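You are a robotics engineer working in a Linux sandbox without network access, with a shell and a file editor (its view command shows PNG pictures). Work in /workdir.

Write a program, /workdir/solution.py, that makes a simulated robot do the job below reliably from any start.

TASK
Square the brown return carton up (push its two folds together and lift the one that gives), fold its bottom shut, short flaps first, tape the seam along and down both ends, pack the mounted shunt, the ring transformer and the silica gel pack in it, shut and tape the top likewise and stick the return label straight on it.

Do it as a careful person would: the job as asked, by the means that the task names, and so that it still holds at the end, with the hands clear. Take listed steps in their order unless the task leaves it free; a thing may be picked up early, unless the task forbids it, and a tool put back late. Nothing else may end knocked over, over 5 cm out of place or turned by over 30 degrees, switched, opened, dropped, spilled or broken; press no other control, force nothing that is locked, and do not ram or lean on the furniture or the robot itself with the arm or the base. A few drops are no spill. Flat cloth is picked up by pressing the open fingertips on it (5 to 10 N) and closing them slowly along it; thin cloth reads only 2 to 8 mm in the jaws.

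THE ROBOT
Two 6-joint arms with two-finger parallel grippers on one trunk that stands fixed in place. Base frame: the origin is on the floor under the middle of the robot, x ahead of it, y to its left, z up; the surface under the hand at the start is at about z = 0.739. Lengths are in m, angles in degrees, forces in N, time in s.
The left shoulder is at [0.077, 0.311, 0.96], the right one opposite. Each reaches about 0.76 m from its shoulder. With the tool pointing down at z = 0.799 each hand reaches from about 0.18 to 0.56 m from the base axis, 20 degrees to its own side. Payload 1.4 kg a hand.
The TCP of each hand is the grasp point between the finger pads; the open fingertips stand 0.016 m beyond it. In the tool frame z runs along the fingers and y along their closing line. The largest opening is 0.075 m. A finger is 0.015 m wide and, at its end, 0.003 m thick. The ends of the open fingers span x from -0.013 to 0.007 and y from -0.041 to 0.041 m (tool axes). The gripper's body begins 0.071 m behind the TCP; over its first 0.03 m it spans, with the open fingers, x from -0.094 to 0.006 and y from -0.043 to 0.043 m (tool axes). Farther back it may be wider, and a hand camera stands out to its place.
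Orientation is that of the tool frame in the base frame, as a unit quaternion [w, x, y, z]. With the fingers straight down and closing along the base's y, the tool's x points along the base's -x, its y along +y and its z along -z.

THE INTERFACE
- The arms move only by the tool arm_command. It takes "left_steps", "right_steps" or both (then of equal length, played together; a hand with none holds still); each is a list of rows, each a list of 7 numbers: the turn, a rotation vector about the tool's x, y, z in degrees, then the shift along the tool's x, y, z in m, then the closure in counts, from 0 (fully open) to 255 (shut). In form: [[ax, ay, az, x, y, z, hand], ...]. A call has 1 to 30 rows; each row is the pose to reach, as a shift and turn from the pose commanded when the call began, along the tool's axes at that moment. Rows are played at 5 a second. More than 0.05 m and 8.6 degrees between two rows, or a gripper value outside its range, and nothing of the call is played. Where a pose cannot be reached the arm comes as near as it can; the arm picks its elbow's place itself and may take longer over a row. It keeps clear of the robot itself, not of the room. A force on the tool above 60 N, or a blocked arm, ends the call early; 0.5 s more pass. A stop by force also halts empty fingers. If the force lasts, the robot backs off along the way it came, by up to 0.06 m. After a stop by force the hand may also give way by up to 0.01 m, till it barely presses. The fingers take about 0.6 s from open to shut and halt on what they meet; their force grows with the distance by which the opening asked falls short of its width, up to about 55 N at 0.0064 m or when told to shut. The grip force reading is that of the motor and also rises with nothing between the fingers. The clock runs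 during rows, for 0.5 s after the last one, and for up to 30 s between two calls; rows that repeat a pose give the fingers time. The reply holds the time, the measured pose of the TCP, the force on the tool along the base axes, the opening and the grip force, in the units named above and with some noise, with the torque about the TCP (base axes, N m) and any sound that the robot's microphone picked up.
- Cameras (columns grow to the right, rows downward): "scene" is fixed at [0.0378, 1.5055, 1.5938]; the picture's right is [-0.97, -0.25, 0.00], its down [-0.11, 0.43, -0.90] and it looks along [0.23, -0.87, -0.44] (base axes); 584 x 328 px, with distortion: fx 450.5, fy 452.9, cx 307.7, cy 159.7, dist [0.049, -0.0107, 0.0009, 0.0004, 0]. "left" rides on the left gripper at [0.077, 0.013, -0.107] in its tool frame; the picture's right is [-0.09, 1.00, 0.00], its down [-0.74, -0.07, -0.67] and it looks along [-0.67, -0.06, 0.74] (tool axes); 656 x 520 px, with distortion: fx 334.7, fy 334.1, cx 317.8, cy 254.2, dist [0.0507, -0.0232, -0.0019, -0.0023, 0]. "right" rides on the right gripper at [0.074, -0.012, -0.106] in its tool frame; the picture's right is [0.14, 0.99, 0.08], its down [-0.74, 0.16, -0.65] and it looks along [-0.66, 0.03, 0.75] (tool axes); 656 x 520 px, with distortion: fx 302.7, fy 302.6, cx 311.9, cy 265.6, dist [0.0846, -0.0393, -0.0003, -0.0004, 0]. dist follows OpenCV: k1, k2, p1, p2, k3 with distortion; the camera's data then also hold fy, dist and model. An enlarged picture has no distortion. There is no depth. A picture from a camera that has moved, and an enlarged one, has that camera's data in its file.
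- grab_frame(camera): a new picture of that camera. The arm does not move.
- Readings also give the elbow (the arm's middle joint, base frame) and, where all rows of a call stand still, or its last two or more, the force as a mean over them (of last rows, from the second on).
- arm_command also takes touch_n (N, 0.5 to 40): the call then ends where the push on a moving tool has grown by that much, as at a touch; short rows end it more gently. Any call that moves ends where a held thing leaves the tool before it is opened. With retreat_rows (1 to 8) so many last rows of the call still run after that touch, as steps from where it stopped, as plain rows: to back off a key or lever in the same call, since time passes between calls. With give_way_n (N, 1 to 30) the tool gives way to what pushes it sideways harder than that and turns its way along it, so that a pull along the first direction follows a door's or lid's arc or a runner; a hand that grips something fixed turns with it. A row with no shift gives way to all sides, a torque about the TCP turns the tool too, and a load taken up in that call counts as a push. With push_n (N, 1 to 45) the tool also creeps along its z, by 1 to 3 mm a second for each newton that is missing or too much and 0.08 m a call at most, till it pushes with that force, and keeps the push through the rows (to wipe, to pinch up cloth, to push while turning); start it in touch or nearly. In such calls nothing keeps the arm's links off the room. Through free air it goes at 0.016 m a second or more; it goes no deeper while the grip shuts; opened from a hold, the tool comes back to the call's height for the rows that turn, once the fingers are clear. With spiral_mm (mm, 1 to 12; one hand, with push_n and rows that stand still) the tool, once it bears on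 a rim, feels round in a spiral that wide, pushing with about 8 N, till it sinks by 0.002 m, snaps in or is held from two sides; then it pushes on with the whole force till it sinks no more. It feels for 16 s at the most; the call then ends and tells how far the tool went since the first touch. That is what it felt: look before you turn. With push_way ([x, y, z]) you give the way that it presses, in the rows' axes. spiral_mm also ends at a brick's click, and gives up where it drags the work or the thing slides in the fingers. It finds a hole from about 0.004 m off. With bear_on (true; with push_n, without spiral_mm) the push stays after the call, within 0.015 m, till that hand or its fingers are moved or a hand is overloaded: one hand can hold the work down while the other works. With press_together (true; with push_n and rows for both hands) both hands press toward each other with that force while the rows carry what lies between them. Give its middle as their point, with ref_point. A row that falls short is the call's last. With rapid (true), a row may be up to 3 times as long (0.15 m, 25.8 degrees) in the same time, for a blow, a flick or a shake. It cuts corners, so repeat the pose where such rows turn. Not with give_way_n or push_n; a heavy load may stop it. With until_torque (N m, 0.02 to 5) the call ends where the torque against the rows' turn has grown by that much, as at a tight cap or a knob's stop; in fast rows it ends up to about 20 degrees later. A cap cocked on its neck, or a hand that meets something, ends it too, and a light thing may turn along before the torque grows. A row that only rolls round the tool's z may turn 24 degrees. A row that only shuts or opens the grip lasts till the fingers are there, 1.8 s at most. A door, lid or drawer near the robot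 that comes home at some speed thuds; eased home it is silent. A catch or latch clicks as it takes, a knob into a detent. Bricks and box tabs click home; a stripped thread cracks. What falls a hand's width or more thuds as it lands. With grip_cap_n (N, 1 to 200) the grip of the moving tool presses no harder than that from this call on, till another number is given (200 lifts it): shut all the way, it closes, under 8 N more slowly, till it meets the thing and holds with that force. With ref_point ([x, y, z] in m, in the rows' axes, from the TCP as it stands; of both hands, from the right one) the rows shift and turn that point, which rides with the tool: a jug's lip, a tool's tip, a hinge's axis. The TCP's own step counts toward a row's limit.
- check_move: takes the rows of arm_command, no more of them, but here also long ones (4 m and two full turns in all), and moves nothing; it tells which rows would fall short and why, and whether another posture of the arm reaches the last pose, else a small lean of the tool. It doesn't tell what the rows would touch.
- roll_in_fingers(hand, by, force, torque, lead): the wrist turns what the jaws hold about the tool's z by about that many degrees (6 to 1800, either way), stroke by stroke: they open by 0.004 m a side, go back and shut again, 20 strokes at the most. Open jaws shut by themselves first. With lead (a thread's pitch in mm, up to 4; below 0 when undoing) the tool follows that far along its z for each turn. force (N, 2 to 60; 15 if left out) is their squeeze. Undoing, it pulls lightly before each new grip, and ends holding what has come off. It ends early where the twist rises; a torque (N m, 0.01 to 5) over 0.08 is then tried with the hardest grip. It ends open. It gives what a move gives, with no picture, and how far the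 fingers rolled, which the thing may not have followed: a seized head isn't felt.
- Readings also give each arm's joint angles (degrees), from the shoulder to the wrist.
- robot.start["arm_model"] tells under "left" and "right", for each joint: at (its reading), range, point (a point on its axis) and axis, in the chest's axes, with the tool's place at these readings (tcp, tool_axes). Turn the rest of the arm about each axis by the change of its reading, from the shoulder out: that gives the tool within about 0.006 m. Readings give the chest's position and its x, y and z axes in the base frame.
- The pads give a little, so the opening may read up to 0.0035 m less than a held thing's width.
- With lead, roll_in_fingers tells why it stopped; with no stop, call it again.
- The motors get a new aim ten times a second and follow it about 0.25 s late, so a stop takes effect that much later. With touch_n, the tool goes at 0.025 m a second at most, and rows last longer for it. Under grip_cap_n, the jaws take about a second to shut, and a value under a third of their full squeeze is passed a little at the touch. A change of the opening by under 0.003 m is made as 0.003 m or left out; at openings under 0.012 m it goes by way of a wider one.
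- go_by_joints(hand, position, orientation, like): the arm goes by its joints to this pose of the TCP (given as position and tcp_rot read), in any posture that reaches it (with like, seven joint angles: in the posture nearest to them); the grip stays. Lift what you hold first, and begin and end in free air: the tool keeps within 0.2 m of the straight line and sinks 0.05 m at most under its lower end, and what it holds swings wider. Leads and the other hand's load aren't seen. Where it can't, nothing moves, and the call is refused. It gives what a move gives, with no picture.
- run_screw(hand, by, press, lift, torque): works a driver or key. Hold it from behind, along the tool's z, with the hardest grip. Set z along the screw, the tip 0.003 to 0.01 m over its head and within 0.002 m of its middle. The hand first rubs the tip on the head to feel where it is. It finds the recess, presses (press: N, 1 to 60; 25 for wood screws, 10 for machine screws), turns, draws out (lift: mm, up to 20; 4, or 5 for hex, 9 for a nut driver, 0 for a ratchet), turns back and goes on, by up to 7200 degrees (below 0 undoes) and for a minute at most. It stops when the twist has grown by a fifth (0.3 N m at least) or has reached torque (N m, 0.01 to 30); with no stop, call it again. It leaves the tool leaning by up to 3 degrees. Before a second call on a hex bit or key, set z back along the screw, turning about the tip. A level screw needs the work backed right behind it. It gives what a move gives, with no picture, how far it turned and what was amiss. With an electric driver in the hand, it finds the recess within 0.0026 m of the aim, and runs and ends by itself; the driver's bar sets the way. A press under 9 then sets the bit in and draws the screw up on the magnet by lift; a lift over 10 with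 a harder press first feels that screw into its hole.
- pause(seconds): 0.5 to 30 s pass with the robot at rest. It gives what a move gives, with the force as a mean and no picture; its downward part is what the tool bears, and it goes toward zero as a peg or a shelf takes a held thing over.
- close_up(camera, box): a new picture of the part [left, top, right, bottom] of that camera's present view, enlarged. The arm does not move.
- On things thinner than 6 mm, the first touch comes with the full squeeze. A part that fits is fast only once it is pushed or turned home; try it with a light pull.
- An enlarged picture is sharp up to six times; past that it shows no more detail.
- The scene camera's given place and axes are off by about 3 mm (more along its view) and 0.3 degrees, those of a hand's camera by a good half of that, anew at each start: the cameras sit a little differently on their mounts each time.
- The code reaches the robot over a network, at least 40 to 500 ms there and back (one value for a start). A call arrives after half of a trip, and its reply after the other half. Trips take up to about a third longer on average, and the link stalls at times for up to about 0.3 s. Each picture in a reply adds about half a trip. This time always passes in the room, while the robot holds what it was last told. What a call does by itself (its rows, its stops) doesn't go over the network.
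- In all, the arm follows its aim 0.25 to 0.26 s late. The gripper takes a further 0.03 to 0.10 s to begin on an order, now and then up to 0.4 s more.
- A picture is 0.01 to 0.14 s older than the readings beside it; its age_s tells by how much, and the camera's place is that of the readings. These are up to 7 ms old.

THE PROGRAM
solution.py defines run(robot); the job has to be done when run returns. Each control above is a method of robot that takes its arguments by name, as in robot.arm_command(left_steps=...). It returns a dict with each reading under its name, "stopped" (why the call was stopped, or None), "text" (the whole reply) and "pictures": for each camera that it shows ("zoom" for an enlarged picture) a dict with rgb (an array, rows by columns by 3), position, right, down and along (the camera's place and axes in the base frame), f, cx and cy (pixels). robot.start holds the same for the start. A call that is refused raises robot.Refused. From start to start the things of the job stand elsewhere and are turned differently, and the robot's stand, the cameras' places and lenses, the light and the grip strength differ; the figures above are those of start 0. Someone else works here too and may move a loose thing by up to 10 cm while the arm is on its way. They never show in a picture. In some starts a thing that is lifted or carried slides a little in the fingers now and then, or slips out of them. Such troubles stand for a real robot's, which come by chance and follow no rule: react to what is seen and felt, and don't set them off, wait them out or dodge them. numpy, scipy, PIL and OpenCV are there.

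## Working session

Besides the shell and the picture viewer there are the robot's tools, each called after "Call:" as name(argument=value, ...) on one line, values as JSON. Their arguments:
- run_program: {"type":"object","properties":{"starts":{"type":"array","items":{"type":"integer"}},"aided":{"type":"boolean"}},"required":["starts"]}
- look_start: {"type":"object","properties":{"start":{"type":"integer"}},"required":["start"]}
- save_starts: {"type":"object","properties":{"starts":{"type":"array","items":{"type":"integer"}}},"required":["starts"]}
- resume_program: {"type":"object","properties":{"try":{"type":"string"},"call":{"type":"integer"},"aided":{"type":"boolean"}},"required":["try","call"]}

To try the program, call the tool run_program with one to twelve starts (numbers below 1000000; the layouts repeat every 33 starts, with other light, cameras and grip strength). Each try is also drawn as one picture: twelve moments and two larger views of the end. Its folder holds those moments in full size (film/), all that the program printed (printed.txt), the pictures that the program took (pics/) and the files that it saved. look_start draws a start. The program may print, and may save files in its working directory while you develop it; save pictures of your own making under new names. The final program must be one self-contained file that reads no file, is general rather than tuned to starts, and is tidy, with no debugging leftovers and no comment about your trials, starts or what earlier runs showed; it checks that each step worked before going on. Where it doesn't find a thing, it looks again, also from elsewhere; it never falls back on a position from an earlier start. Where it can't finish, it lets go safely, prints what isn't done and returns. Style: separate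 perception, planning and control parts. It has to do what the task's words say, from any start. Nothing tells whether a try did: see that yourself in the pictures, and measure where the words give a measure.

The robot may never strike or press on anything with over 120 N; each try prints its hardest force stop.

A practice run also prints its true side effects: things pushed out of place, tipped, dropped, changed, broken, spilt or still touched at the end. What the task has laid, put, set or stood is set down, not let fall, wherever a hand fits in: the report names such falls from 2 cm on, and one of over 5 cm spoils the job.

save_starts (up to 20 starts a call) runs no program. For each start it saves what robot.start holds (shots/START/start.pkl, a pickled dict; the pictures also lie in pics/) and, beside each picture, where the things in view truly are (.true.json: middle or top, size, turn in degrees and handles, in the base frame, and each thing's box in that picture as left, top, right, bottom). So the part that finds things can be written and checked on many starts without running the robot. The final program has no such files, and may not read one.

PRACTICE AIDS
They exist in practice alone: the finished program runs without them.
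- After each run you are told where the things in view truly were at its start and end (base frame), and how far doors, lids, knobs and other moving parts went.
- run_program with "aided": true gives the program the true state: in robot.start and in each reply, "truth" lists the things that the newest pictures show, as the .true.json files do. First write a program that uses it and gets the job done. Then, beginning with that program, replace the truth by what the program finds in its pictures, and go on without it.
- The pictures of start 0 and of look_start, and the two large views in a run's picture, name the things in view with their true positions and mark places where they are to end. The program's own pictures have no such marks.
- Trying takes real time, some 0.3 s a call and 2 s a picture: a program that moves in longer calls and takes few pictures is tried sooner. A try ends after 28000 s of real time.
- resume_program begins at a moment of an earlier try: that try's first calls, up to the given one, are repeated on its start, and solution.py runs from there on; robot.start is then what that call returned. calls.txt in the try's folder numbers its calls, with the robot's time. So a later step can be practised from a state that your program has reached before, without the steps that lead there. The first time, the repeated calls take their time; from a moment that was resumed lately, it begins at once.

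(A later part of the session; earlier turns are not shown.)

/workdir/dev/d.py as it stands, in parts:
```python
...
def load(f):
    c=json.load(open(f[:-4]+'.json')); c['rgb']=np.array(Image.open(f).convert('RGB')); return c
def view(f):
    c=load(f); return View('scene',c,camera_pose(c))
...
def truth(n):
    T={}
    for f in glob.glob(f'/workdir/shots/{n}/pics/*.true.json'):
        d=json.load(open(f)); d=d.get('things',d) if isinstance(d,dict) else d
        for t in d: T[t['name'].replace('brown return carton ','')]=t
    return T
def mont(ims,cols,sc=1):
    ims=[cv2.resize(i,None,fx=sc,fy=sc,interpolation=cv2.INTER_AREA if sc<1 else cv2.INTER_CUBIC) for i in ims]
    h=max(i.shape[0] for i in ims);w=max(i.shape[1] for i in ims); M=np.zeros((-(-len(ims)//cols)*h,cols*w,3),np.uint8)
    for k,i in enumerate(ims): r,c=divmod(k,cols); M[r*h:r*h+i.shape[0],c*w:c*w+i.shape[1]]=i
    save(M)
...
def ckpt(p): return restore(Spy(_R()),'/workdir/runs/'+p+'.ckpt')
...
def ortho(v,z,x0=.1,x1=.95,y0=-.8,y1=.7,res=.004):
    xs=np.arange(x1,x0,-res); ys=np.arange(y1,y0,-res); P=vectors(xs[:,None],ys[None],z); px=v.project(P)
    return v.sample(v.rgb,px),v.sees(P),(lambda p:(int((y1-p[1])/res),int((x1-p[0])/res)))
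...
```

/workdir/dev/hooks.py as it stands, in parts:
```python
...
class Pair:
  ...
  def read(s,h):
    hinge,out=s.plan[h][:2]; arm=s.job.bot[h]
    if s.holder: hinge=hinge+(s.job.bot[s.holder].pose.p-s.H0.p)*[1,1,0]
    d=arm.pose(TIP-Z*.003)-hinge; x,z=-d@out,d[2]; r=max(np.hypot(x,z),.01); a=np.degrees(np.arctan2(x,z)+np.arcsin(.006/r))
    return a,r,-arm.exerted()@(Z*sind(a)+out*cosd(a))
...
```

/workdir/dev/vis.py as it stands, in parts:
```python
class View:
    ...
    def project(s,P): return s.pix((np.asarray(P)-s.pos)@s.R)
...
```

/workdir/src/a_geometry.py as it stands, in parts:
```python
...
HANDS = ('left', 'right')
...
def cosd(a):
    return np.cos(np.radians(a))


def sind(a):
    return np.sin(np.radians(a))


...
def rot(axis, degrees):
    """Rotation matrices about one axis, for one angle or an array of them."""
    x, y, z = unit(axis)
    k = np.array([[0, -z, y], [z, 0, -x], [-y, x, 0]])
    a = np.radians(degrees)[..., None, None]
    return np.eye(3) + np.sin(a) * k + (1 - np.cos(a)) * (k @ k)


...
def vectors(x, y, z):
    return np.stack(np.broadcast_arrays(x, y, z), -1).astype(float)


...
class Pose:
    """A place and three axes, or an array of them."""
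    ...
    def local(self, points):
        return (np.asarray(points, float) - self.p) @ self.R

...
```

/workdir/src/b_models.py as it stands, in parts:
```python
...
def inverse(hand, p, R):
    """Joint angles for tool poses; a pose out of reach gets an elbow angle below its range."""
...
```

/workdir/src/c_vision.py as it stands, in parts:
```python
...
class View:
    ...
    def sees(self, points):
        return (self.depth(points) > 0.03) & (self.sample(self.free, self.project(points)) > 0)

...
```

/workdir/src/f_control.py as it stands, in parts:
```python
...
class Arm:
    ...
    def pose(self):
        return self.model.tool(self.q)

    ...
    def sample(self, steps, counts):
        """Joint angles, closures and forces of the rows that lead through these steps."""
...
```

Call:
run_program(starts=[0,2,5,6,21,31], aided=true)

```text
start 0: the program ran to its end; ended at 158 s after 67 calls; force stops 0; side effects: none; picture: runs/061_start0/film.png
truly, at the start (base frame, m): brown return carton middle [0.42, -0.001, 0.74], turned -33.0 degrees; mounted shunt middle [0.651, 0.199, 0.755], turned 91.0 degrees; brown return carton inside top [0.393, -0.042, 0.817], turned -33.0 degrees; ring transformer middle [0.551, 0.141, 0.758], turned -12.0 degrees; silica gel pack middle [0.438, 0.328, 0.753], turned 167.0 degrees; brown return carton left bottom flap middle [0.341, -0.057, 0.747], turned to 0.0 degrees (shut 90.0, open 0.0); brown return carton front bottom flap middle [0.368, -0.079, 0.74], turned to 0.0 degrees (shut 90.0, open 0.0); brown return carton left wall middle [0.391, 0.018, 0.747], turned to 2.0 degrees (shut 90.0, open 0.0); brown return carton back bottom flap middle [0.493, -0.162, 0.75], turned to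 0.0 degrees (shut 90.0, open 0.0); brown return carton back wall middle [0.545, -0.083, 0.75], turned to 178.0 degrees (shut 90.0, open 0.0); brown return carton left top flap middle [0.44, 0.093, 0.747], turned to 0.0 degrees (shut 90.0, open 0.0); brown return carton front top flap middle [0.472, 0.077, 0.74], turned to 0.0 degrees (shut 90.0, open 0.0); brown return carton back top flap middle [0.597, -0.005, 0.75], turned to 0.0 degrees (shut 90.0, open 0.0); red tape gun middle [0.46, -0.397, 0.768], turned -5.0 degrees
truly, at the end (base frame, m): brown return carton middle [0.42, -0.001, 0.74], turned -33.0 degrees; mounted shunt middle [0.651, 0.199, 0.755], turned 91.0 degrees; ring transformer middle [0.551, 0.141, 0.758], turned -12.0 degrees; silica gel pack middle [0.438, 0.328, 0.753], turned 167.0 degrees; return label middle [0.482, -0.637, 0.814], turned -76.0 degrees; red tape gun middle [0.46, -0.397, 0.768], turned -5.0 degrees; label feeder middle [0.507, -0.631, 0.776], turned -76.0 degrees; brown return carton back bottom flap middle [0.493, -0.162, 0.75], turned to 0.0 degrees (shut 90.0, open 0.0); brown return carton front bottom flap middle [0.368, -0.079, 0.74], turned to 0.0 degrees (shut 90.0, open 0.0); brown return carton right bottom flap middle [0.525, -0.178, 0.743], turned to -0.0 degrees (shut 90.0, open 0.0); brown return carton left bottom flap middle [0.341, -0.057, 0.747], turned to 0.0 degrees (shut 90.0, open 0.0); brown return carton left top flap middle [0.44, 0.093, 0.747], turned to 0.0 degrees (shut 90.0, open 0.0)
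truly, parts that move: brown return carton left bottom flap turns from 90 (shut) to 0 (open) degrees: 0 at the start, 0 to 0 on the way, 0 at the end; brown return carton front bottom flap turns from 90 (shut) to 0 (open) degrees: 0 at the start, 0 to 0 on the way, 0 at the end; brown return carton left wall turns from 90 (shut) to 0 (open) degrees: 2 at the start, 2 to 2 on the way, 2 at the end; brown return carton back bottom flap turns from 90 (shut) to 0 (open) degrees: 0 at the start, 0 to 0 on the way, 0 at the end; brown return carton back wall turns from 90 (shut) to 0 (open) degrees: 178 at the start, 178 to 178 on the way, 178 at the end; brown return carton left top flap turns from 90 (shut) to 0 (open) degrees: 0 at the start, 0 to 0 on the way, 0 at the end; brown return carton front top flap turns from 90 (shut) to 0 (open) degrees: 0 at the start, 0 to 0 on the way, 0 at the end; brown return carton back top flap turns from 90 (shut) to 0 (open) degrees: 0 at the start, 0 to 0 on the way, 0 at the end
CAL left [0.1] [ 0.417  -0.0059  0.7373]
CAL left [0.9 1.3] [ 0.4199 -0.0035  0.7373]
CAL left [1.1 1.3 1.5] [ 0.4192 -0.0032  0.7388]
CAL left [1.  1.4 1.6 1. ] [ 0.4191 -0.0033  0.7394]
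CAL left [1.9 1.6 1.7 1.5 2.1] [ 0.4192 -0.0033  0.7424]
CAL left [2.3 1.5 1.3 1.8 2.2 2.2] [ 0.4194 -0.0025  0.7429]
CAL left [2.6 1.6 1.2 1.7 2.2 2.1 0.8] [ 0.4195 -0.002   0.7424]
CAL right [2.6 1.5 1.2 1.7 2.2 2.1 0.8 0.2] [ 0.4224 -0.0025  0.7421]
CAL right [2.6 1.5 1.2 1.7 2.2 2.1 0.8 0.8 1.4] [ 0.4223 -0.003   0.741 ]
CAL right [2.6 1.5 1.2 1.7 2.3 2.1 0.8 1.1 1.5 1.3] [ 0.422  -0.0028  0.7404]
CAL right [2.6 1.5 1.2 1.7 2.3 2.1 0.8 1.  1.7 1.3 1.2] [ 0.4222 -0.0023  0.7404]
CAL right [2.6 1.5 1.2 1.7 2.3 2.1 0.8 1.1 1.6 0.9 2.  2.4] [ 0.4221 -0.0029  0.7398]
CAL right [2.6 1.5 1.2 1.7 2.3 2.1 0.8 1.1 1.6 1.  2.  2.4 1. ] [ 0.4221 -0.0029  0.7398]
CAL right [2.6 1.5 1.2 1.7 2.3 2.1 0.8 1.3 1.7 1.  2.1 2.4 1.3 1.8] [ 0.4221 -0.0031  0.7388]
real 135.0736255645752
CHECKPOINT end call 67 t 158.2

start 2: the program ran to its end; ended at 156 s after 67 calls; force stops 0; side effects: none; picture: runs/061_start2/film.png
truly, at the start (base frame, m): brown return carton middle [0.445, 0.045, 0.744], turned -73.0 degrees; mounted shunt middle [0.462, 0.315, 0.758], turned 64.0 degrees; brown return carton inside top [0.397, 0.031, 0.82], turned -73.0 degrees; ring transformer middle [0.349, 0.304, 0.759], turned 77.0 degrees; silica gel pack middle [0.564, 0.262, 0.755], turned -129.0 degrees; return label middle [0.652, -0.476, 0.817], turned -81.0 degrees; brown return carton back bottom flap middle [0.398, -0.126, 0.753], turned to 0.0 degrees (shut 90.0, open 0.0); brown return carton front bottom flap middle [0.355, 0.018, 0.744], turned to 0.0 degrees (shut 90.0, open 0.0); brown return carton left bottom flap middle [0.349, 0.053, 0.75], turned to 0.0 degrees (shut 90.0, open 0.0); brown return carton back wall middle [0.488, -0.099, 0.753], turned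 to 178.0 degrees (shut 90.0, open 0.0); brown return carton left wall middle [0.435, 0.078, 0.75], turned to 2.0 degrees (shut 90.0, open 0.0); red tape gun middle [0.479, -0.32, 0.771], turned 48.0 degrees; brown return carton back top flap middle [0.578, -0.072, 0.753], turned to 0.0 degrees (shut 90.0, open 0.0); brown return carton front top flap middle [0.535, 0.071, 0.744], turned to 0.0 degrees (shut 90.0, open 0.0); brown return carton left top flap middle [0.521, 0.104, 0.75], turned to 0.0 degrees (shut 90.0, open 0.0)
truly, at the end (base frame, m): brown return carton middle [0.445, 0.045, 0.744], turned -73.0 degrees; mounted shunt middle [0.462, 0.315, 0.758], turned 64.0 degrees; brown return carton inside top [0.397, 0.031, 0.82], turned -73.0 degrees; ring transformer middle [0.349, 0.304, 0.759], turned 77.0 degrees; silica gel pack middle [0.564, 0.262, 0.755], turned -129.0 degrees; return label middle [0.652, -0.476, 0.817], turned -81.0 degrees; red tape gun middle [0.479, -0.32, 0.771], turned 48.0 degrees; brown return carton right bottom flap middle [0.411, -0.158, 0.746], turned to -0.0 degrees (shut 90.0, open 0.0); brown return carton back bottom flap middle [0.398, -0.126, 0.753], turned to 0.0 degrees (shut 90.0, open 0.0); brown return carton right wall middle [0.498, -0.133, 0.746], turned to 2.0 degrees (shut 90.0, open 0.0)
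truly, parts that move: brown return carton back bottom flap turns from 90 (shut) to 0 (open) degrees: 0 at the start, 0 to 0 on the way, 0 at the end; brown return carton front bottom flap turns from 90 (shut) to 0 (open) degrees: 0 at the start, 0 to 0 on the way, 0 at the end; brown return carton left bottom flap turns from 90 (shut) to 0 (open) degrees: 0 at the start, 0 to 0 on the way, 0 at the end; brown return carton back wall turns from 90 (shut) to 0 (open) degrees: 178 at the start, 178 to 178 on the way, 178 at the end; brown return carton left wall turns from 90 (shut) to 0 (open) degrees: 2 at the start, 2 to 2 on the way, 2 at the end; brown return carton back top flap turns from 90 (shut) to 0 (open) degrees: 0 at the start, 0 to 0 on the way, 0 at the end; brown return carton front top flap turns from 90 (shut) to 0 (open) degrees: 0 at the start, 0 to 0 on the way, 0 at the end; brown return carton left top flap turns from 90 (shut) to 0 (open) degrees: 0 at the start, 0 to 0 on the way, 0 at the end
CAL left [0.1] [0.4474 0.039  0.7419]
CAL left [1.  1.3] [0.4486 0.041  0.7423]
CAL left [1.5 2.  1.6] [0.4454 0.0426 0.743 ]
CAL left [1.9 2.1 1.8 1.2] [0.4446 0.042  0.7442]
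CAL left [2.  2.1 1.5 1.4 1. ] [0.4442 0.0425 0.7435]
CAL left [2.3 2.3 1.4 1.5 0.9 2.1] [0.4435 0.0429 0.7439]
CAL left [2.2 2.  1.6 2.1 0.9 2.1 2. ] [0.4435 0.0433 0.7437]
CAL right [2.2 2.  1.6 2.1 0.9 2.1 2.  0.2] [0.4426 0.0453 0.7421]
CAL right [2.2 2.  1.6 2.1 0.9 2.1 2.  0.3 0.5] [0.4413 0.0446 0.7427]
CAL right [2.2 2.  1.6 2.1 0.9 2.1 2.  0.7 1.1 1.7] [0.4412 0.044  0.741 ]
CAL right [2.2 2.  1.6 2.1 0.9 2.1 2.  1.  1.2 1.7 2.5] [0.441  0.0427 0.7418]
CAL right [2.2 2.  1.6 2.1 0.9 2.1 2.  1.5 1.7 1.7 1.7 2. ] [0.4417 0.043  0.7416]
CAL right [2.2 2.  1.6 2.1 0.9 2.1 2.  1.7 2.  1.5 1.7 2.1 2.3] [0.4417 0.0428 0.7417]
CAL right [2.2 2.  1.6 2.1 0.9 2.1 2.  1.7 2.  1.3 1.8 2.3 2.1 1.1] [0.4415 0.0428 0.7419]
real 130.72699403762817
CHECKPOINT end call 67 t 155.9

start 5: the program ran to its end; ended at 164 s after 68 calls; force stops 0; side effects: none; picture: runs/061_start5/film.png
truly, at the start (base frame, m): brown return carton middle [0.467, 0.126, 0.744], turned -68.0 degrees; mounted shunt middle [0.417, 0.38, 0.757], turned 33.0 degrees; brown return carton inside top [0.421, 0.107, 0.82], turned -68.0 degrees; ring transformer middle [0.569, 0.372, 0.76], turned -101.0 degrees; silica gel pack middle [0.759, 0.108, 0.755], turned 42.0 degrees; return label middle [0.629, -0.458, 0.817], turned -85.0 degrees; brown return carton left bottom flap middle [0.37, 0.125, 0.75], turned to 0.0 degrees (shut 90.0, open 0.0); brown return carton left wall middle [0.454, 0.158, 0.75], turned to 2.0 degrees (shut 90.0, open 0.0); brown return carton front bottom flap middle [0.38, 0.091, 0.744], turned to 0.0 degrees (shut 90.0, open 0.0); brown return carton back bottom flap middle [0.435, -0.048, 0.753], turned to 0.0 degrees (shut 90.0, open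 0.0); brown return carton right bottom flap middle [0.451, -0.08, 0.746], turned to -0.0 degrees (shut 90.0, open 0.0); brown return carton left top flap middle [0.538, 0.191, 0.75], turned to 0.0 degrees (shut 90.0, open 0.0); brown return carton front top flap middle [0.554, 0.16, 0.744], turned to 0.0 degrees (shut 90.0, open 0.0); brown return carton back wall middle [0.522, -0.014, 0.753], turned to 178.0 degrees (shut 90.0, open 0.0); brown return carton back top flap middle [0.609, 0.021, 0.753], turned to 0.0 degrees (shut 90.0, open 0.0)
truly, at the end (base frame, m): brown return carton middle [0.467, 0.126, 0.744], turned -68.0 degrees; mounted shunt middle [0.417, 0.38, 0.757], turned 33.0 degrees; brown return carton inside top [0.421, 0.107, 0.82], turned -68.0 degrees; ring transformer middle [0.569, 0.372, 0.76], turned -101.0 degrees; silica gel pack middle [0.759, 0.108, 0.755], turned 42.0 degrees; return label middle [0.629, -0.458, 0.817], turned -85.0 degrees; brown return carton left bottom flap middle [0.37, 0.125, 0.75], turned to 0.0 degrees (shut 90.0, open 0.0); brown return carton left wall middle [0.454, 0.158, 0.75], turned to 2.0 degrees (shut 90.0, open 0.0); brown return carton left top flap middle [0.538, 0.191, 0.75], turned to 0.0 degrees (shut 90.0, open 0.0); brown return carton front bottom flap middle [0.38, 0.091, 0.744], turned to 0.0 degrees (shut 90.0, open 0.0); label feeder middle [0.654, -0.455, 0.779], turned -85.0 degrees
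truly, parts that move: brown return carton left bottom flap turns from 90 (shut) to 0 (open) degrees: 0 at the start, 0 to 0 on the way, 0 at the end; brown return carton left wall turns from 90 (shut) to 0 (open) degrees: 2 at the start, 2 to 2 on the way, 2 at the end; brown return carton front bottom flap turns from 90 (shut) to 0 (open) degrees: 0 at the start, 0 to 0 on the way, 0 at the end; brown return carton back bottom flap turns from 90 (shut) to 0 (open) degrees: 0 at the start, 0 to 0 on the way, 0 at the end; brown return carton right bottom flap turns from 90 (shut) to 0 (open) degrees: -0 at the start, -0 to -0 on the way, -0 at the end; brown return carton left top flap turns from 90 (shut) to 0 (open) degrees: 0 at the start, 0 to 0 on the way, 0 at the end; brown return carton front top flap turns from 90 (shut) to 0 (open) degrees: 0 at the start, 0 to 0 on the way, 0 at the end; brown return carton back wall turns from 90 (shut) to 0 (open) degrees: 178 at the start, 178 to 178 on the way, 178 at the end
CAL left [0.2] [0.4683 0.1301 0.7432]
CAL left [1.6 1.5] [0.46   0.1288 0.7442]
CAL left [1.7 2.  2. ] [0.4586 0.1294 0.7448]
CAL left [1.9 2.  2.  0.7] [0.4586 0.129  0.7456]
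CAL left [2.  1.9 2.1 1.1 1. ] [0.4583 0.1294 0.744 ]
CAL left [2.1 2.3 2.  1.1 1.  2.2] [0.4582 0.1295 0.7439]
CAL left [2.1 2.3 1.9 1.7 1.2 2.1 2.4] [0.4582 0.1297 0.7438]
CAL right [2.1 2.3 1.9 1.7 1.2 2.1 2.4 0.2] [0.4563 0.1313 0.7426]
CAL right [2.1 2.3 1.9 1.7 1.2 2.1 2.4 1.5 2.2] [0.4576 0.1325 0.7419]
CAL right [2.1 2.3 1.9 1.7 1.2 2.1 2.4 1.7 2.5 1.5] [0.457  0.1315 0.7427]
CAL right [2.1 2.3 1.9 1.7 1.2 2.1 2.4 1.6 3.  1.1 1.8] [0.4565 0.1309 0.742 ]
CAL right [2.1 2.3 1.9 1.7 1.2 2.1 2.4 1.9 2.9 1.5 1.7 1.4] [0.4555 0.1297 0.7428]
CAL right [2.1 2.3 1.9 1.7 1.2 2.1 2.4 2.3 2.7 1.3 1.7 1.5 1.8] [0.4556 0.1297 0.7436]
CAL right [2.1 2.3 1.9 1.7 1.2 2.1 2.4 2.3 2.5 1.4 1.7 1.6 1.6 1.1] [0.4558 0.13   0.7434]
real 133.65102863311768
CHECKPOINT end call 68 t 163.8

start 6: the program ran to its end; ended at 157 s after 69 calls; force stops 0; side effects: none; picture: runs/061_start6/film.png
truly, at the start (base frame, m): mounted shunt middle [0.541, 0.314, 0.758], turned -90.0 degrees; brown return carton inside top [0.485, 0.066, 0.823], turned -118.0 degrees; ring transformer middle [0.761, 0.179, 0.761], turned -79.0 degrees; silica gel pack middle [0.443, 0.252, 0.758], turned 95.0 degrees; return label middle [0.401, -0.562, 0.819], turned -84.0 degrees; brown return carton right bottom flap middle [0.363, -0.078, 0.748], turned to -0.0 degrees (shut 90.0, open 0.0); brown return carton back bottom flap middle [0.375, -0.046, 0.755], turned to 0.0 degrees (shut 90.0, open 0.0); brown return carton back wall middle [0.458, -0.089, 0.755], turned to 178.0 degrees (shut 90.0, open 0.0); brown return carton back top flap middle [0.541, -0.133, 0.755], turned to 0.0 degrees (shut 90.0, open 0.0); brown return carton front bottom flap middle [0.446,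 0.087, 0.746], turned to 0.0 degrees (shut 90.0, open 0.0); brown return carton left bottom flap middle [0.465, 0.116, 0.752], turned to 0.0 degrees (shut 90.0, open 0.0); brown return carton left wall middle [0.545, 0.074, 0.752], turned to 2.0 degrees (shut 90.0, open 0.0); red tape gun middle [0.495, -0.337, 0.773], turned -24.0 degrees; brown return carton front top flap middle [0.611, -0.001, 0.746], turned to 0.0 degrees (shut 90.0, open 0.0); brown return carton left top flap middle [0.624, 0.032, 0.752], turned to 0.0 degrees (shut 90.0, open 0.0)
truly, at the end (base frame, m): brown return carton middle [0.528, 0.043, 0.746], turned -118.0 degrees; mounted shunt middle [0.541, 0.314, 0.758], turned -90.0 degrees; brown return carton inside top [0.485, 0.066, 0.823], turned -118.0 degrees; ring transformer middle [0.761, 0.179, 0.761], turned -79.0 degrees; silica gel pack middle [0.443, 0.252, 0.758], turned 95.0 degrees; return label middle [0.401, -0.562, 0.819], turned -84.0 degrees; label feeder middle [0.427, -0.559, 0.782], turned -84.0 degrees; red tape gun middle [0.495, -0.337, 0.773], turned -24.0 degrees; brown return carton right wall middle [0.442, -0.121, 0.748], turned to 2.0 degrees (shut 90.0, open 0.0); brown return carton right bottom flap middle [0.363, -0.078, 0.748], turned to -0.0 degrees (shut 90.0, open 0.0); brown return carton left bottom flap middle [0.465, 0.116, 0.752], turned to 0.0 degrees (shut 90.0, open 0.0); brown return carton right top flap middle [0.522, -0.162, 0.748], turned to -0.0 degrees (shut 90.0, open 0.0)
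truly, parts that move: brown return carton right bottom flap turns from 90 (shut) to 0 (open) degrees: -0 at the start, -0 to -0 on the way, -0 at the end; brown return carton back bottom flap turns from 90 (shut) to 0 (open) degrees: 0 at the start, 0 to 0 on the way, 0 at the end; brown return carton back wall turns from 90 (shut) to 0 (open) degrees: 178 at the start, 178 to 178 on the way, 178 at the end; brown return carton back top flap turns from 90 (shut) to 0 (open) degrees: 0 at the start, 0 to 0 on the way, 0 at the end; brown return carton front bottom flap turns from 90 (shut) to 0 (open) degrees: 0 at the start, 0 to 0 on the way, 0 at the end; brown return carton left bottom flap turns from 90 (shut) to 0 (open) degrees: 0 at the start, 0 to 0 on the way, 0 at the end; brown return carton left wall turns from 90 (shut) to 0 (open) degrees: 2 at the start, 2 to 2 on the way, 2 at the end; brown return carton front top flap turns from 90 (shut) to 0 (open) degrees: 0 at the start, 0 to 0 on the way, 0 at the end
CAL left [0.] [0.5262 0.0261 0.7459]
CAL left [1.  0.7] [0.5302 0.0389 0.7474]
CAL left [1.4 1.  1.8] [0.5322 0.0386 0.7469]
CAL left [1.4 1.5 1.9 1.4] [0.5313 0.0396 0.7488]
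CAL left [1.8 1.3 2.  1.5 1.2] [0.5312 0.0396 0.7486]
CAL left [2.  1.5 1.9 1.4 1.3 1.4] [0.5311 0.0406 0.7476]
CAL left [2.1 1.4 2.1 1.3 1.2 1.9 1.3] [0.5301 0.0407 0.7481]
CAL right [2.1 1.4 2.1 1.3 1.2 1.9 1.3 0.1] [0.5299 0.0413 0.7462]
CAL right [2.1 1.4 2.1 1.3 1.2 1.9 1.3 0.9 0.7] [0.5296 0.0417 0.746 ]
CAL right [2.1 1.4 2.1 1.3 1.1 1.9 1.3 1.  0.8 1. ] [0.53   0.0417 0.7461]
CAL right [2.1 1.4 2.1 1.3 1.1 1.9 1.3 1.2 0.7 0.8 1.3] [0.5304 0.0422 0.7462]
CAL right [2.1 1.4 2.1 1.3 1.1 1.9 1.3 1.2 0.7 0.9 1.4 1.6] [0.5305 0.042  0.7464]
CAL right [2.1 1.4 2.1 1.3 1.1 1.9 1.3 1.8 0.7 1.1 1.3 1.8 2.7] [0.5307 0.042  0.7461]
CAL right [2.1 1.4 2.1 1.3 1.1 1.9 1.3 2.  1.1 0.9 1.2 1.8 2.6 1.1] [0.5308 0.0422 0.7463]
real 129.3046441078186
CHECKPOINT end call 69 t 156.8

start 21: the program ran to its end; ended at 151 s after 68 calls; force stops 0; side effects: none; picture: runs/061_start21/film.png
truly, at the start (base frame, m): brown return carton middle [0.49, 0.09, 0.751], turned -118.0 degrees; mounted shunt middle [0.477, 0.356, 0.764], turned 151.0 degrees; brown return carton inside top [0.446, 0.113, 0.827], turned -118.0 degrees; ring transformer middle [0.376, 0.284, 0.766], turned 3.0 degrees; silica gel pack middle [0.693, 0.295, 0.763], turned 164.0 degrees; return label middle [0.369, -0.491, 0.824], turned -72.0 degrees; brown return carton right bottom flap middle [0.325, -0.032, 0.753], turned to -0.0 degrees (shut 90.0, open 0.0); brown return carton back bottom flap middle [0.337, 0.001, 0.76], turned to 0.0 degrees (shut 90.0, open 0.0); brown return carton back wall middle [0.42, -0.043, 0.76], turned to 178.0 degrees (shut 90.0, open 0.0); brown return carton left bottom flap middle [0.427, 0.163, 0.757], turned to 0.0 degrees (shut 90.0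, open 0.0); brown return carton front bottom flap middle [0.407, 0.134, 0.751], turned to 0.0 degrees (shut 90.0, open 0.0); brown return carton back top flap middle [0.504, -0.086, 0.76], turned to 0.0 degrees (shut 90.0, open 0.0); brown return carton left wall middle [0.506, 0.121, 0.757], turned to 2.0 degrees (shut 90.0, open 0.0); red tape gun middle [0.422, -0.303, 0.778], turned 8.0 degrees; brown return carton front top flap middle [0.573, 0.047, 0.751], turned to 0.0 degrees (shut 90.0, open 0.0); brown return carton left top flap middle [0.586, 0.079, 0.757], turned to 0.0 degrees (shut 90.0, open 0.0)
truly, at the end (base frame, m): brown return carton middle [0.49, 0.09, 0.751], turned -118.0 degrees; mounted shunt middle [0.477, 0.356, 0.764], turned 151.0 degrees; brown return carton inside top [0.446, 0.113, 0.827], turned -118.0 degrees; ring transformer middle [0.376, 0.284, 0.766], turned 3.0 degrees; silica gel pack middle [0.693, 0.295, 0.763], turned 164.0 degrees; return label middle [0.369, -0.491, 0.824], turned -72.0 degrees; label feeder middle [0.394, -0.483, 0.786], turned -72.0 degrees; red tape gun middle [0.422, -0.303, 0.778], turned 8.0 degrees; brown return carton left bottom flap middle [0.427, 0.163, 0.757], turned to 0.0 degrees (shut 90.0, open 0.0); brown return carton front bottom flap middle [0.407, 0.134, 0.751], turned to 0.0 degrees (shut 90.0, open 0.0); brown return carton right wall middle [0.404, -0.074, 0.753], turned to 2.0 degrees (shut 90.0, open 0.0); brown return carton right top flap middle [0.484, -0.115, 0.753], turned to -0.0 degrees (shut 90.0, open 0.0)
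truly, parts that move: brown return carton right bottom flap turns from 90 (shut) to 0 (open) degrees: -0 at the start, -0 to -0 on the way, -0 at the end; brown return carton back bottom flap turns from 90 (shut) to 0 (open) degrees: 0 at the start, 0 to 0 on the way, 0 at the end; brown return carton back wall turns from 90 (shut) to 0 (open) degrees: 178 at the start, 178 to 178 on the way, 178 at the end; brown return carton left bottom flap turns from 90 (shut) to 0 (open) degrees: 0 at the start, 0 to 0 on the way, 0 at the end; brown return carton front bottom flap turns from 90 (shut) to 0 (open) degrees: 0 at the start, 0 to 0 on the way, 0 at the end; brown return carton back top flap turns from 90 (shut) to 0 (open) degrees: 0 at the start, 0 to 0 on the way, 0 at the end; brown return carton left wall turns from 90 (shut) to 0 (open) degrees: 2 at the start, 2 to 2 on the way, 2 at the end; brown return carton front top flap turns from 90 (shut) to 0 (open) degrees: 0 at the start, 0 to 0 on the way, 0 at the end
CAL left [0.1] [0.4989 0.0873 0.7507]
CAL left [0.9 0.9] [0.5019 0.0904 0.7513]
CAL left [1.  0.9 0.5] [0.5012 0.0914 0.7515]
CAL left [1.6 1.1 0.8 1.5] [0.5009 0.0911 0.7494]
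CAL left [1.7 1.2 0.7 1.5 0.7] [0.5009 0.0911 0.7486]
CAL left [2.  1.2 0.8 1.4 0.9 1.4] [0.5011 0.0912 0.7489]
CAL left [2.3 1.5 0.9 1.4 0.9 1.1 2. ] [0.5011 0.0914 0.749 ]
CAL right [2.3 1.5 0.9 1.4 0.8 1.1 2.  0.5] [0.4941 0.0884 0.748 ]
CAL right [2.3 1.5 0.9 1.4 0.9 1.1 2.  0.7 0.7] [0.4925 0.0881 0.7494]
CAL right [2.3 1.5 0.9 1.4 0.9 1.1 2.  0.6 1.2 1.8] [0.4924 0.0885 0.7492]
CAL right [2.3 1.5 0.9 1.4 0.8 1.1 2.  0.9 1.2 1.7 1. ] [0.4928 0.0891 0.7489]
CAL right [2.3 1.5 0.9 1.4 0.9 1.1 2.  1.4 1.8 1.6 1.3 2.2] [0.493  0.0885 0.7488]
CAL right [2.3 1.5 0.9 1.4 0.9 1.1 2.  1.4 1.9 1.7 1.2 2.3 1.4] [0.4926 0.0883 0.7489]
CAL right [2.3 1.5 0.9 1.4 0.8 1.1 2.  1.5 2.3 1.6 1.1 2.3 1.4 1.9] [0.4927 0.0883 0.7485]
real 130.65455842018127
CHECKPOINT end call 68 t 150.7

start 31: the program ran to its end; ended at 155 s after 67 calls; force stops 0; side effects: none; picture: runs/061_start31/film.png
truly, at the start (base frame, m): brown return carton middle [0.514, 0.135, 0.742], turned -72.0 degrees; mounted shunt middle [0.544, 0.424, 0.757], turned -143.0 degrees; brown return carton inside top [0.467, 0.12, 0.819], turned -72.0 degrees; ring transformer middle [0.38, 0.368, 0.757], turned 31.0 degrees; silica gel pack middle [0.672, 0.479, 0.754], turned 23.0 degrees; return label middle [0.765, -0.398, 0.816], turned -56.0 degrees; brown return carton back bottom flap middle [0.472, -0.037, 0.751], turned to 0.0 degrees (shut 90.0, open 0.0); brown return carton front bottom flap middle [0.425, 0.106, 0.742], turned to 0.0 degrees (shut 90.0, open 0.0); brown return carton left bottom flap middle [0.418, 0.14, 0.749], turned to 0.0 degrees (shut 90.0, open 0.0); brown return carton right bottom flap middle [0.487, -0.069, 0.745], turned to -0.0 degrees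 (shut 90.0, open 0.0); brown return carton left wall middle [0.503, 0.169, 0.749], turned to 2.0 degrees (shut 90.0, open 0.0); brown return carton back wall middle [0.561, -0.007, 0.751], turned to 178.0 degrees (shut 90.0, open 0.0); brown return carton left top flap middle [0.588, 0.197, 0.749], turned to 0.0 degrees (shut 90.0, open 0.0); red tape gun middle [0.566, -0.232, 0.769], turned 38.0 degrees; brown return carton front top flap middle [0.603, 0.165, 0.742], turned to 0.0 degrees (shut 90.0, open 0.0); brown return carton back top flap middle [0.65, 0.023, 0.751], turned to 0.0 degrees (shut 90.0, open 0.0)
truly, at the end (base frame, m): brown return carton middle [0.514, 0.135, 0.742], turned -72.0 degrees; mounted shunt middle [0.544, 0.424, 0.757], turned -143.0 degrees; brown return carton inside top [0.467, 0.12, 0.819], turned -72.0 degrees; ring transformer middle [0.38, 0.368, 0.757], turned 31.0 degrees; silica gel pack middle [0.672, 0.479, 0.754], turned 23.0 degrees; return label middle [0.765, -0.398, 0.816], turned -56.0 degrees; brown return carton left bottom flap middle [0.418, 0.14, 0.749], turned to 0.0 degrees (shut 90.0, open 0.0); brown return carton left wall middle [0.503, 0.169, 0.749], turned to 2.0 degrees (shut 90.0, open 0.0); brown return carton front bottom flap middle [0.425, 0.106, 0.742], turned to 0.0 degrees (shut 90.0, open 0.0); red tape gun middle [0.566, -0.232, 0.769], turned 38.0 degrees
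truly, parts that move: brown return carton back bottom flap turns from 90 (shut) to 0 (open) degrees: 0 at the start, 0 to 0 on the way, 0 at the end; brown return carton front bottom flap turns from 90 (shut) to 0 (open) degrees: 0 at the start, 0 to 0 on the way, 0 at the end; brown return carton left bottom flap turns from 90 (shut) to 0 (open) degrees: 0 at the start, 0 to 0 on the way, 0 at the end; brown return carton right bottom flap turns from 90 (shut) to 0 (open) degrees: -0 at the start, -0 to -0 on the way, -0 at the end; brown return carton left wall turns from 90 (shut) to 0 (open) degrees: 2 at the start, 2 to 2 on the way, 2 at the end; brown return carton back wall turns from 90 (shut) to 0 (open) degrees: 178 at the start, 178 to 178 on the way, 178 at the end; brown return carton left top flap turns from 90 (shut) to 0 (open) degrees: 0 at the start, 0 to 0 on the way, 0 at the end; brown return carton front top flap turns from 90 (shut) to 0 (open) degrees: 0 at the start, 0 to 0 on the way, 0 at the end
CAL left [0.1] [0.512  0.1365 0.7389]
CAL left [0.5 0.7] [0.5086 0.1349 0.742 ]
CAL left [0.9 0.4 1.2] [0.5077 0.1344 0.7484]
CAL left [1.1 0.5 1.5 1.8] [0.5091 0.1345 0.7489]
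CAL left [1.7 0.8 1.6 1.7 0.9] [0.5086 0.1353 0.7492]
CAL left [1.9 0.5 1.7 1.9 1.3 1.5] [0.5083 0.1361 0.7476]
CAL left [2.2 0.6 2.  2.1 1.4 1.5 2.1] [0.5077 0.1369 0.7471]
CAL right [2.2 0.6 2.  2.2 1.4 1.5 2.1 0.2] [0.5117 0.139  0.7464]
CAL right [2.2 0.6 2.  2.1 1.4 1.5 2.1 0.8 0.7] [0.5103 0.1359 0.7465]
CAL right [2.2 0.6 2.  2.2 1.4 1.5 2.1 1.4 1.1 1.9] [0.5103 0.1358 0.7463]
CAL right [2.2 0.6 2.  2.2 1.4 1.5 2.1 1.4 1.3 2.  1. ] [0.5107 0.1365 0.7443]
CAL right [2.2 0.6 2.  2.2 1.4 1.5 2.1 1.4 1.3 2.  0.9 1.1] [0.511  0.1369 0.7431]
CAL right [2.2 0.6 2.  2.2 1.4 1.5 2.1 1.4 1.3 2.  0.9 1.4 0.7] [0.5108 0.1367 0.7434]
CAL right [2.2 0.6 2.  2.2 1.4 1.5 2.1 1.2 1.7 1.9 0.9 1.5 0.6 1.8] [0.5111 0.1371 0.7433]
real 130.21066427230835
CHECKPOINT end call 67 t 154.7
```

```bash
cd /workdir
cat >> dev/d.py <<'E'
def data(n,run='061'):
    "job and list of (tag, view, truth) with the final calibration"
    job=ckpt('%s_start%d/end'%(run,n)); b=job.bot; out=[]
    T=job.bot.robot.truth['brown return carton']; job.gauge=job.carton*Pose(T['centre'],rot(Z,T['yaw'])).inverse()
    for tag,cam,pic,enl,arms,tr in pickle.load(open('/workdir/runs/%s_start%d/shots.pkl'%(run,n),'rb')):
        for h in HANDS: b[h].q,b[h].opening=arms[h]
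        out.append((tag,b.view(cam,pic,enl),tr))
    return job,out
E
cat > dev/t.py <<'E'
exec(open('/workdir/dev/d.py').read())
ims=[]
for n in(0,5,31):
    job,D=data(n); ims+=[v.rgb for t,v,_ in D if t=='pre']
mont(ims,6,.4)
E
python3 dev/t.py
```

```text
(no output)
```

View /workdir/dev/m.png

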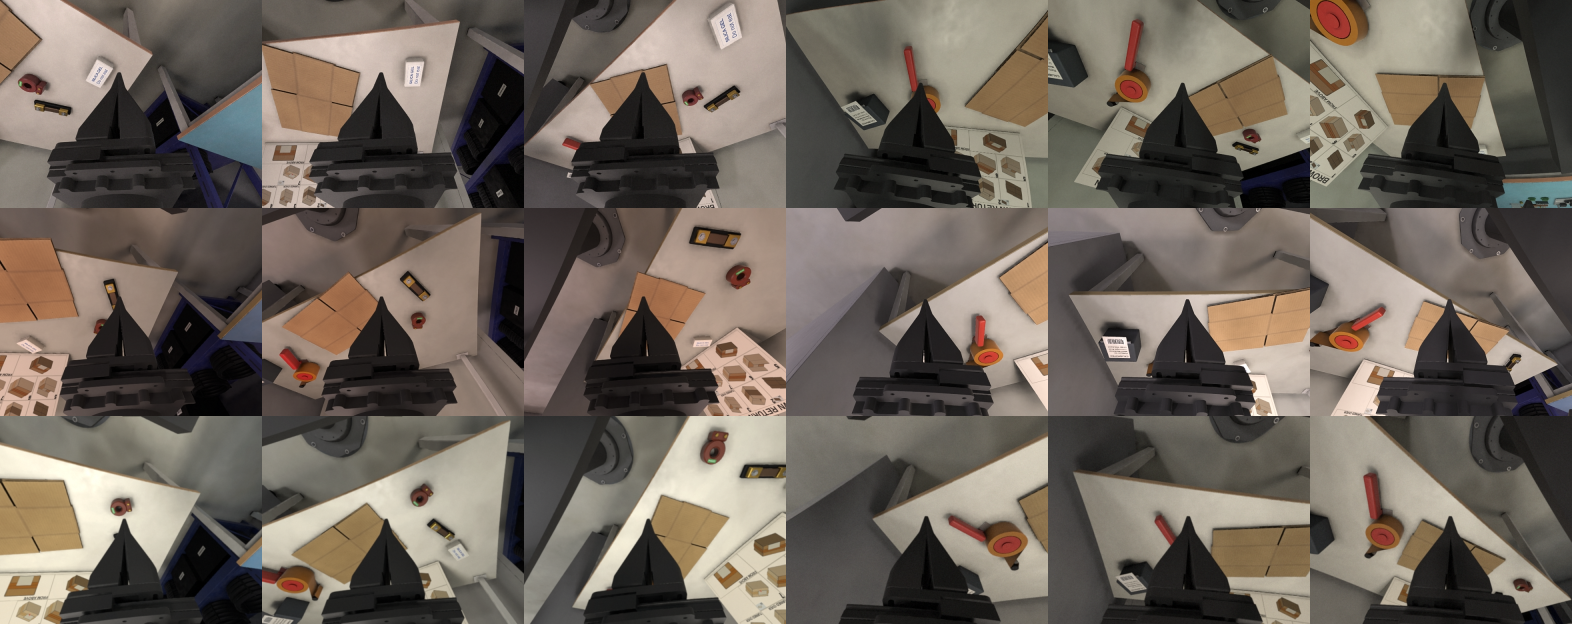

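```bash
cd /workdir && cat > dev/t.py <<'E'
exec(open('/workdir/dev/d.py').read())
import warnings; warnings.simplefilter('ignore')
ims=[]
for n in(0,2,5,6,21,31):
    job,D=data(n); S=[]
    for t,v,_ in D:
        if t in('pre','cal'):
            im,m,f=ortho(v,job.table,.05,1.05,-.9,.75,.005); S.append(np.where(m[...,None],im,np.nan))
    ims.append(np.nan_to_num(np.nanmedian(S,0)).astype(np.uint8))
mont(ims,3,1.3)
E
python3 dev/t.py
```

```text
(no output)
```

View /workdir/dev/m.png

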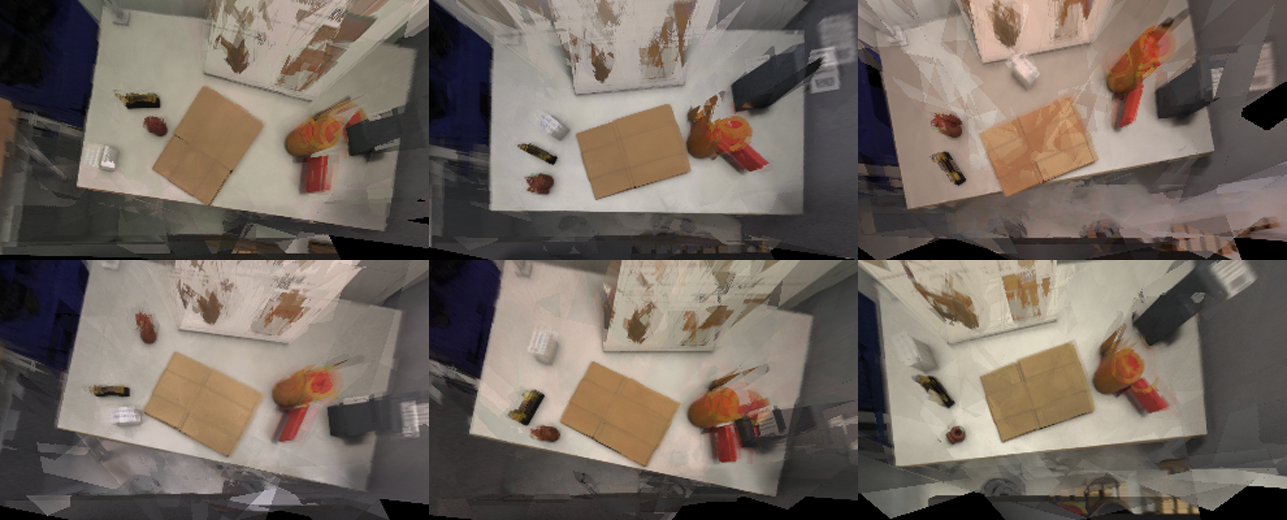

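```bash
cd /workdir && cat > dev/t.py <<'E'
exec(open('/workdir/dev/d.py').read())
ims={}
for n in(0,2,5,6,21,31):
    job,D=data(n)
    for t,v,tr in D:
        if t in('mounted shunt','ring transformer','silica gel pack','return label'):
            T=job.bot.robot.truth[t]; P=job.gauge*Pose(T['centre'],rot(Z,T['yaw'])); s=T['size'][0]/{'m':.125,'ri':.056,'s':.085,'re':.076}[t[0] if t[0]!='r' else t[:2]]
            k={'m':.08,'ri':.05,'s':.06,'re':.1}[t[0] if t[0]!='r' else t[:2]]*s; u=np.linspace(-k,k,200); im=v.sample(v.rgb,v.project(P(vectors(u[None],-u[:,None],T['size'][2]/2))))
            im[100,::4]=im[::4,100]=[0,255,255]; ims.setdefault(t,[]).append(im); print(n,t[:6],(P.local(v.pose.p)).round(2),end='; ')
mont(sum(ims.values(),[]),6,1)
E
python3 dev/t.py
```

```text
0 mounte [-0.02  0.03  0.27]; 0 ring t [0.   0.01 0.29]; 0 silica [-0.02  0.    0.32]; 0 return [-0.24 -0.04  0.22]; 2 mounte [-0.    0.02  0.26]; 2 ring t [ 0.01 -0.01  0.28]; 2 silica [ 0.   -0.03  0.28]; 2 return [-0.04 -0.05  0.29]; 5 mounte [-0.03  0.01  0.27]; 5 ring t [ 0.   -0.02  0.28]; 5 silica [-0.18  0.08  0.27]; 5 return [-0.   -0.02  0.26]; 6 mounte [-0.01 -0.02  0.26]; 6 ring t [ 0.01 -0.21  0.27]; 6 silica [-0.01 -0.01  0.26]; 6 return [-0.08 -0.04  0.28]; 21 mounte [0.03 0.02 0.3 ]; 21 ring t [0.01 0.   0.3 ]; 21 silica [0.1  0.   0.32]; 21 return [-0.01  0.    0.26]; 31 mounte [ 0.02 -0.02  0.28]; 31 ring t [ 0.01 -0.    0.3 ]; 31 silica [-0.11  0.03  0.32]; 31 return [-0.11 -0.25  0.21]; 
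```

View /workdir/dev/m.png

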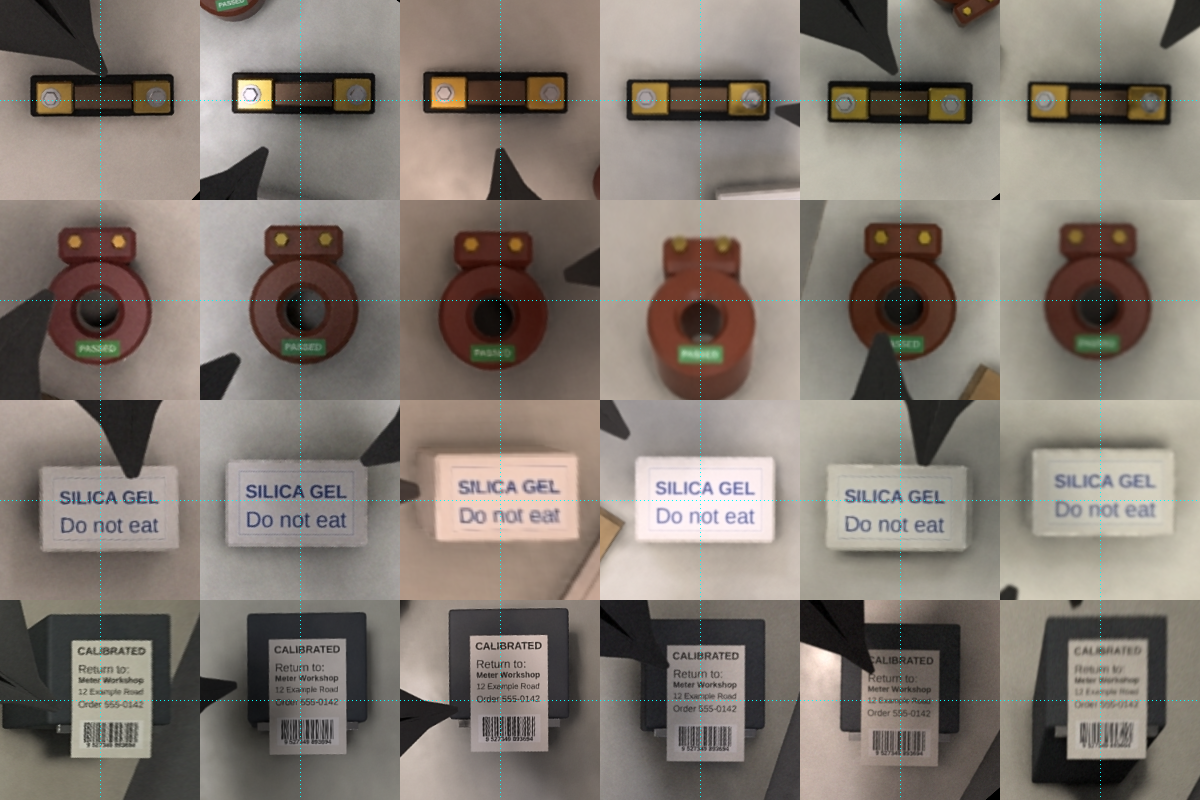

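```bash
cd /workdir && cat > dev/t.py <<'E'
exec(open('/workdir/dev/d.py').read())
pts={'mounted shunt':{'brass':[(.031,0,.008),(-.031,0,.008),(.042,.009,.008),(-.042,-.009,.008),(.042,-.009,.008),(-.042,.009,.008)],'strip':[(0,0,.003),(.01,0,.003),(-.01,0,.003)]},
'ring transformer':{'ring':[(.02,-.008,.017),(-.02,-.008,.017),(0,.014,.017)]},'silica gel pack':{'pack':[(.033,0,.014),(-.033,0,.014),(0,.019,.014),(0,-.019,.014)]},
'return label':{'feeder':[(0,.072,0),(.02,.072,0),(-.02,.072,0)],'label':[(.0,-.013,0),(.01,-.013,0),(-.01,-.013,0)]},
'red tape gun':{'handle':[(-.06,-.0175,.02),(-.1,-.0175,.02),(-.08,-.0175,.02)],'hub':[(.034+.02*cosd(a),.008+.02*sind(a),.026) for a in range(0,360,40)],'roll':[(.034+.046*cosd(a),.008+.046*sind(a),.025) for a in range(0,360,40)]}}
R={}; ims=[]
for n in(0,2,5,6,21,31):
    job,D=data(n)
    for t,v,tr in D:
        if t in pts:
            T=job.bot.robot.truth[t]; P=job.gauge*Pose(T['centre'],rot(Z,T['yaw'])); u=np.linspace(-.12,.12,100); G=P(vectors(u[None],u[:,None],0)); L=np.percentile(v.sample(v.colour,v.project(G))[v.sees(G)][:,0],70)
            for k,p in pts[t].items(): R.setdefault(k,[]).append(np.median(v.sample(v.colour,v.project(P(np.array(p)))),0)-[L,*v.grey])
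            if t[0]=='s':
                G=P(vectors(u[None]/5,u[:,None]/9,.014)); c=v.sample(v.colour,v.project(G)).reshape(-1,3)-[L,*v.grey]; R.setdefault('textmean',[]).append(c.mean(0)); R.setdefault('text10',[]).append(np.percentile(c,10,0)); R.setdefault('card',[]).append([0,*v.tint])
            if 'gun' in t: u=np.linspace(-.17,.17,340); im=v.sample(v.rgb,v.project(P(vectors(u[None],-u[85:-85,None],.022)))); im[85,::4]=im[::4,170]=[0,255,255]; ims.append(im)
for k,v in R.items(): print(k,np.round(v,2).T.tolist())
mont(ims,3)
E
python3 dev/t.py
```

```text
brass [[-0.42, -0.54, -0.35, -0.27, -0.5, -0.47], [0.14, 0.11, 0.2, 0.14, 0.14, 0.18], [0.45, 0.31, 0.52, 0.63, 0.76, 0.53]]
strip [[-0.96, -0.86, -0.96, -0.73, -1.06, -0.86], [0.19, 0.2, 0.23, 0.19, 0.18, 0.22], [0.16, 0.17, 0.18, 0.19, 0.27, 0.17]]
ring [[-0.76, -0.72, -0.86, -0.76, -0.9, -1.0], [0.43, 0.36, 0.53, 0.55, 0.47, 0.48], [-0.02, 0.09, 0.09, 0.22, 0.2, 0.07]]
pack [[-0.01, -0.23, 0.3, 0.22, -0.15, 0.0], [-0.03, -0.0, 0.01, -0.02, -0.02, -0.0], [-0.04, -0.03, -0.02, -0.06, -0.09, -0.02]]
textmean [[-0.1, -0.34, 0.15, 0.13, -0.05, -0.11], [-0.04, -0.02, -0.03, -0.03, -0.02, -0.02], [-0.06, -0.08, -0.09, -0.12, -0.06, -0.08]]
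text10 [[-0.39, -0.7, -0.04, -0.1, -0.32, -0.3], [-0.07, -0.06, -0.06, -0.05, -0.04, -0.03], [-0.15, -0.21, -0.16, -0.2, -0.16, -0.15]]
card [[0.0, 0.0, 0.0, 0.0, 0.0, 0.0], [0.18, 0.2, 0.23, 0.15, 0.22, 0.17], [0.23, 0.27, 0.26, 0.24, 0.33, 0.29]]
handle [[-0.4, -0.58, -0.42, -0.35, -0.59, -0.58], [0.73, 1.0, 0.65, 0.71, 0.92, 0.78], [0.0, -0.02, 0.07, -0.01, 0.03, 0.0]]
hub [[-0.5, -0.73, -0.25, -0.2, -0.4, -0.3], [0.77, 0.66, 0.9, 0.63, 0.64, 0.47], [0.0, -0.05, 0.09, -0.02, 0.03, -0.03]]
roll [[-0.26, -0.33, -0.11, -0.05, -0.25, -0.21], [0.37, 0.36, 0.4, 0.35, 0.39, 0.26], [0.55, 0.36, 0.63, 0.43, 0.61, 0.25]]
feeder [[-0.84, -1.01, -0.9, -0.95, -1.41, -0.97], [-0.08, -0.07, -0.04, -0.05, -0.07, -0.06], [-0.11, -0.12, -0.09, -0.12, -0.07, -0.08]]
label [[0.32, -0.1, -0.12, 0.11, -0.26, 0.16], [-0.0, 0.03, 0.02, -0.0, 0.0, 0.02], [-0.01, -0.03, -0.03, -0.05, 0.01, -0.02]]
```

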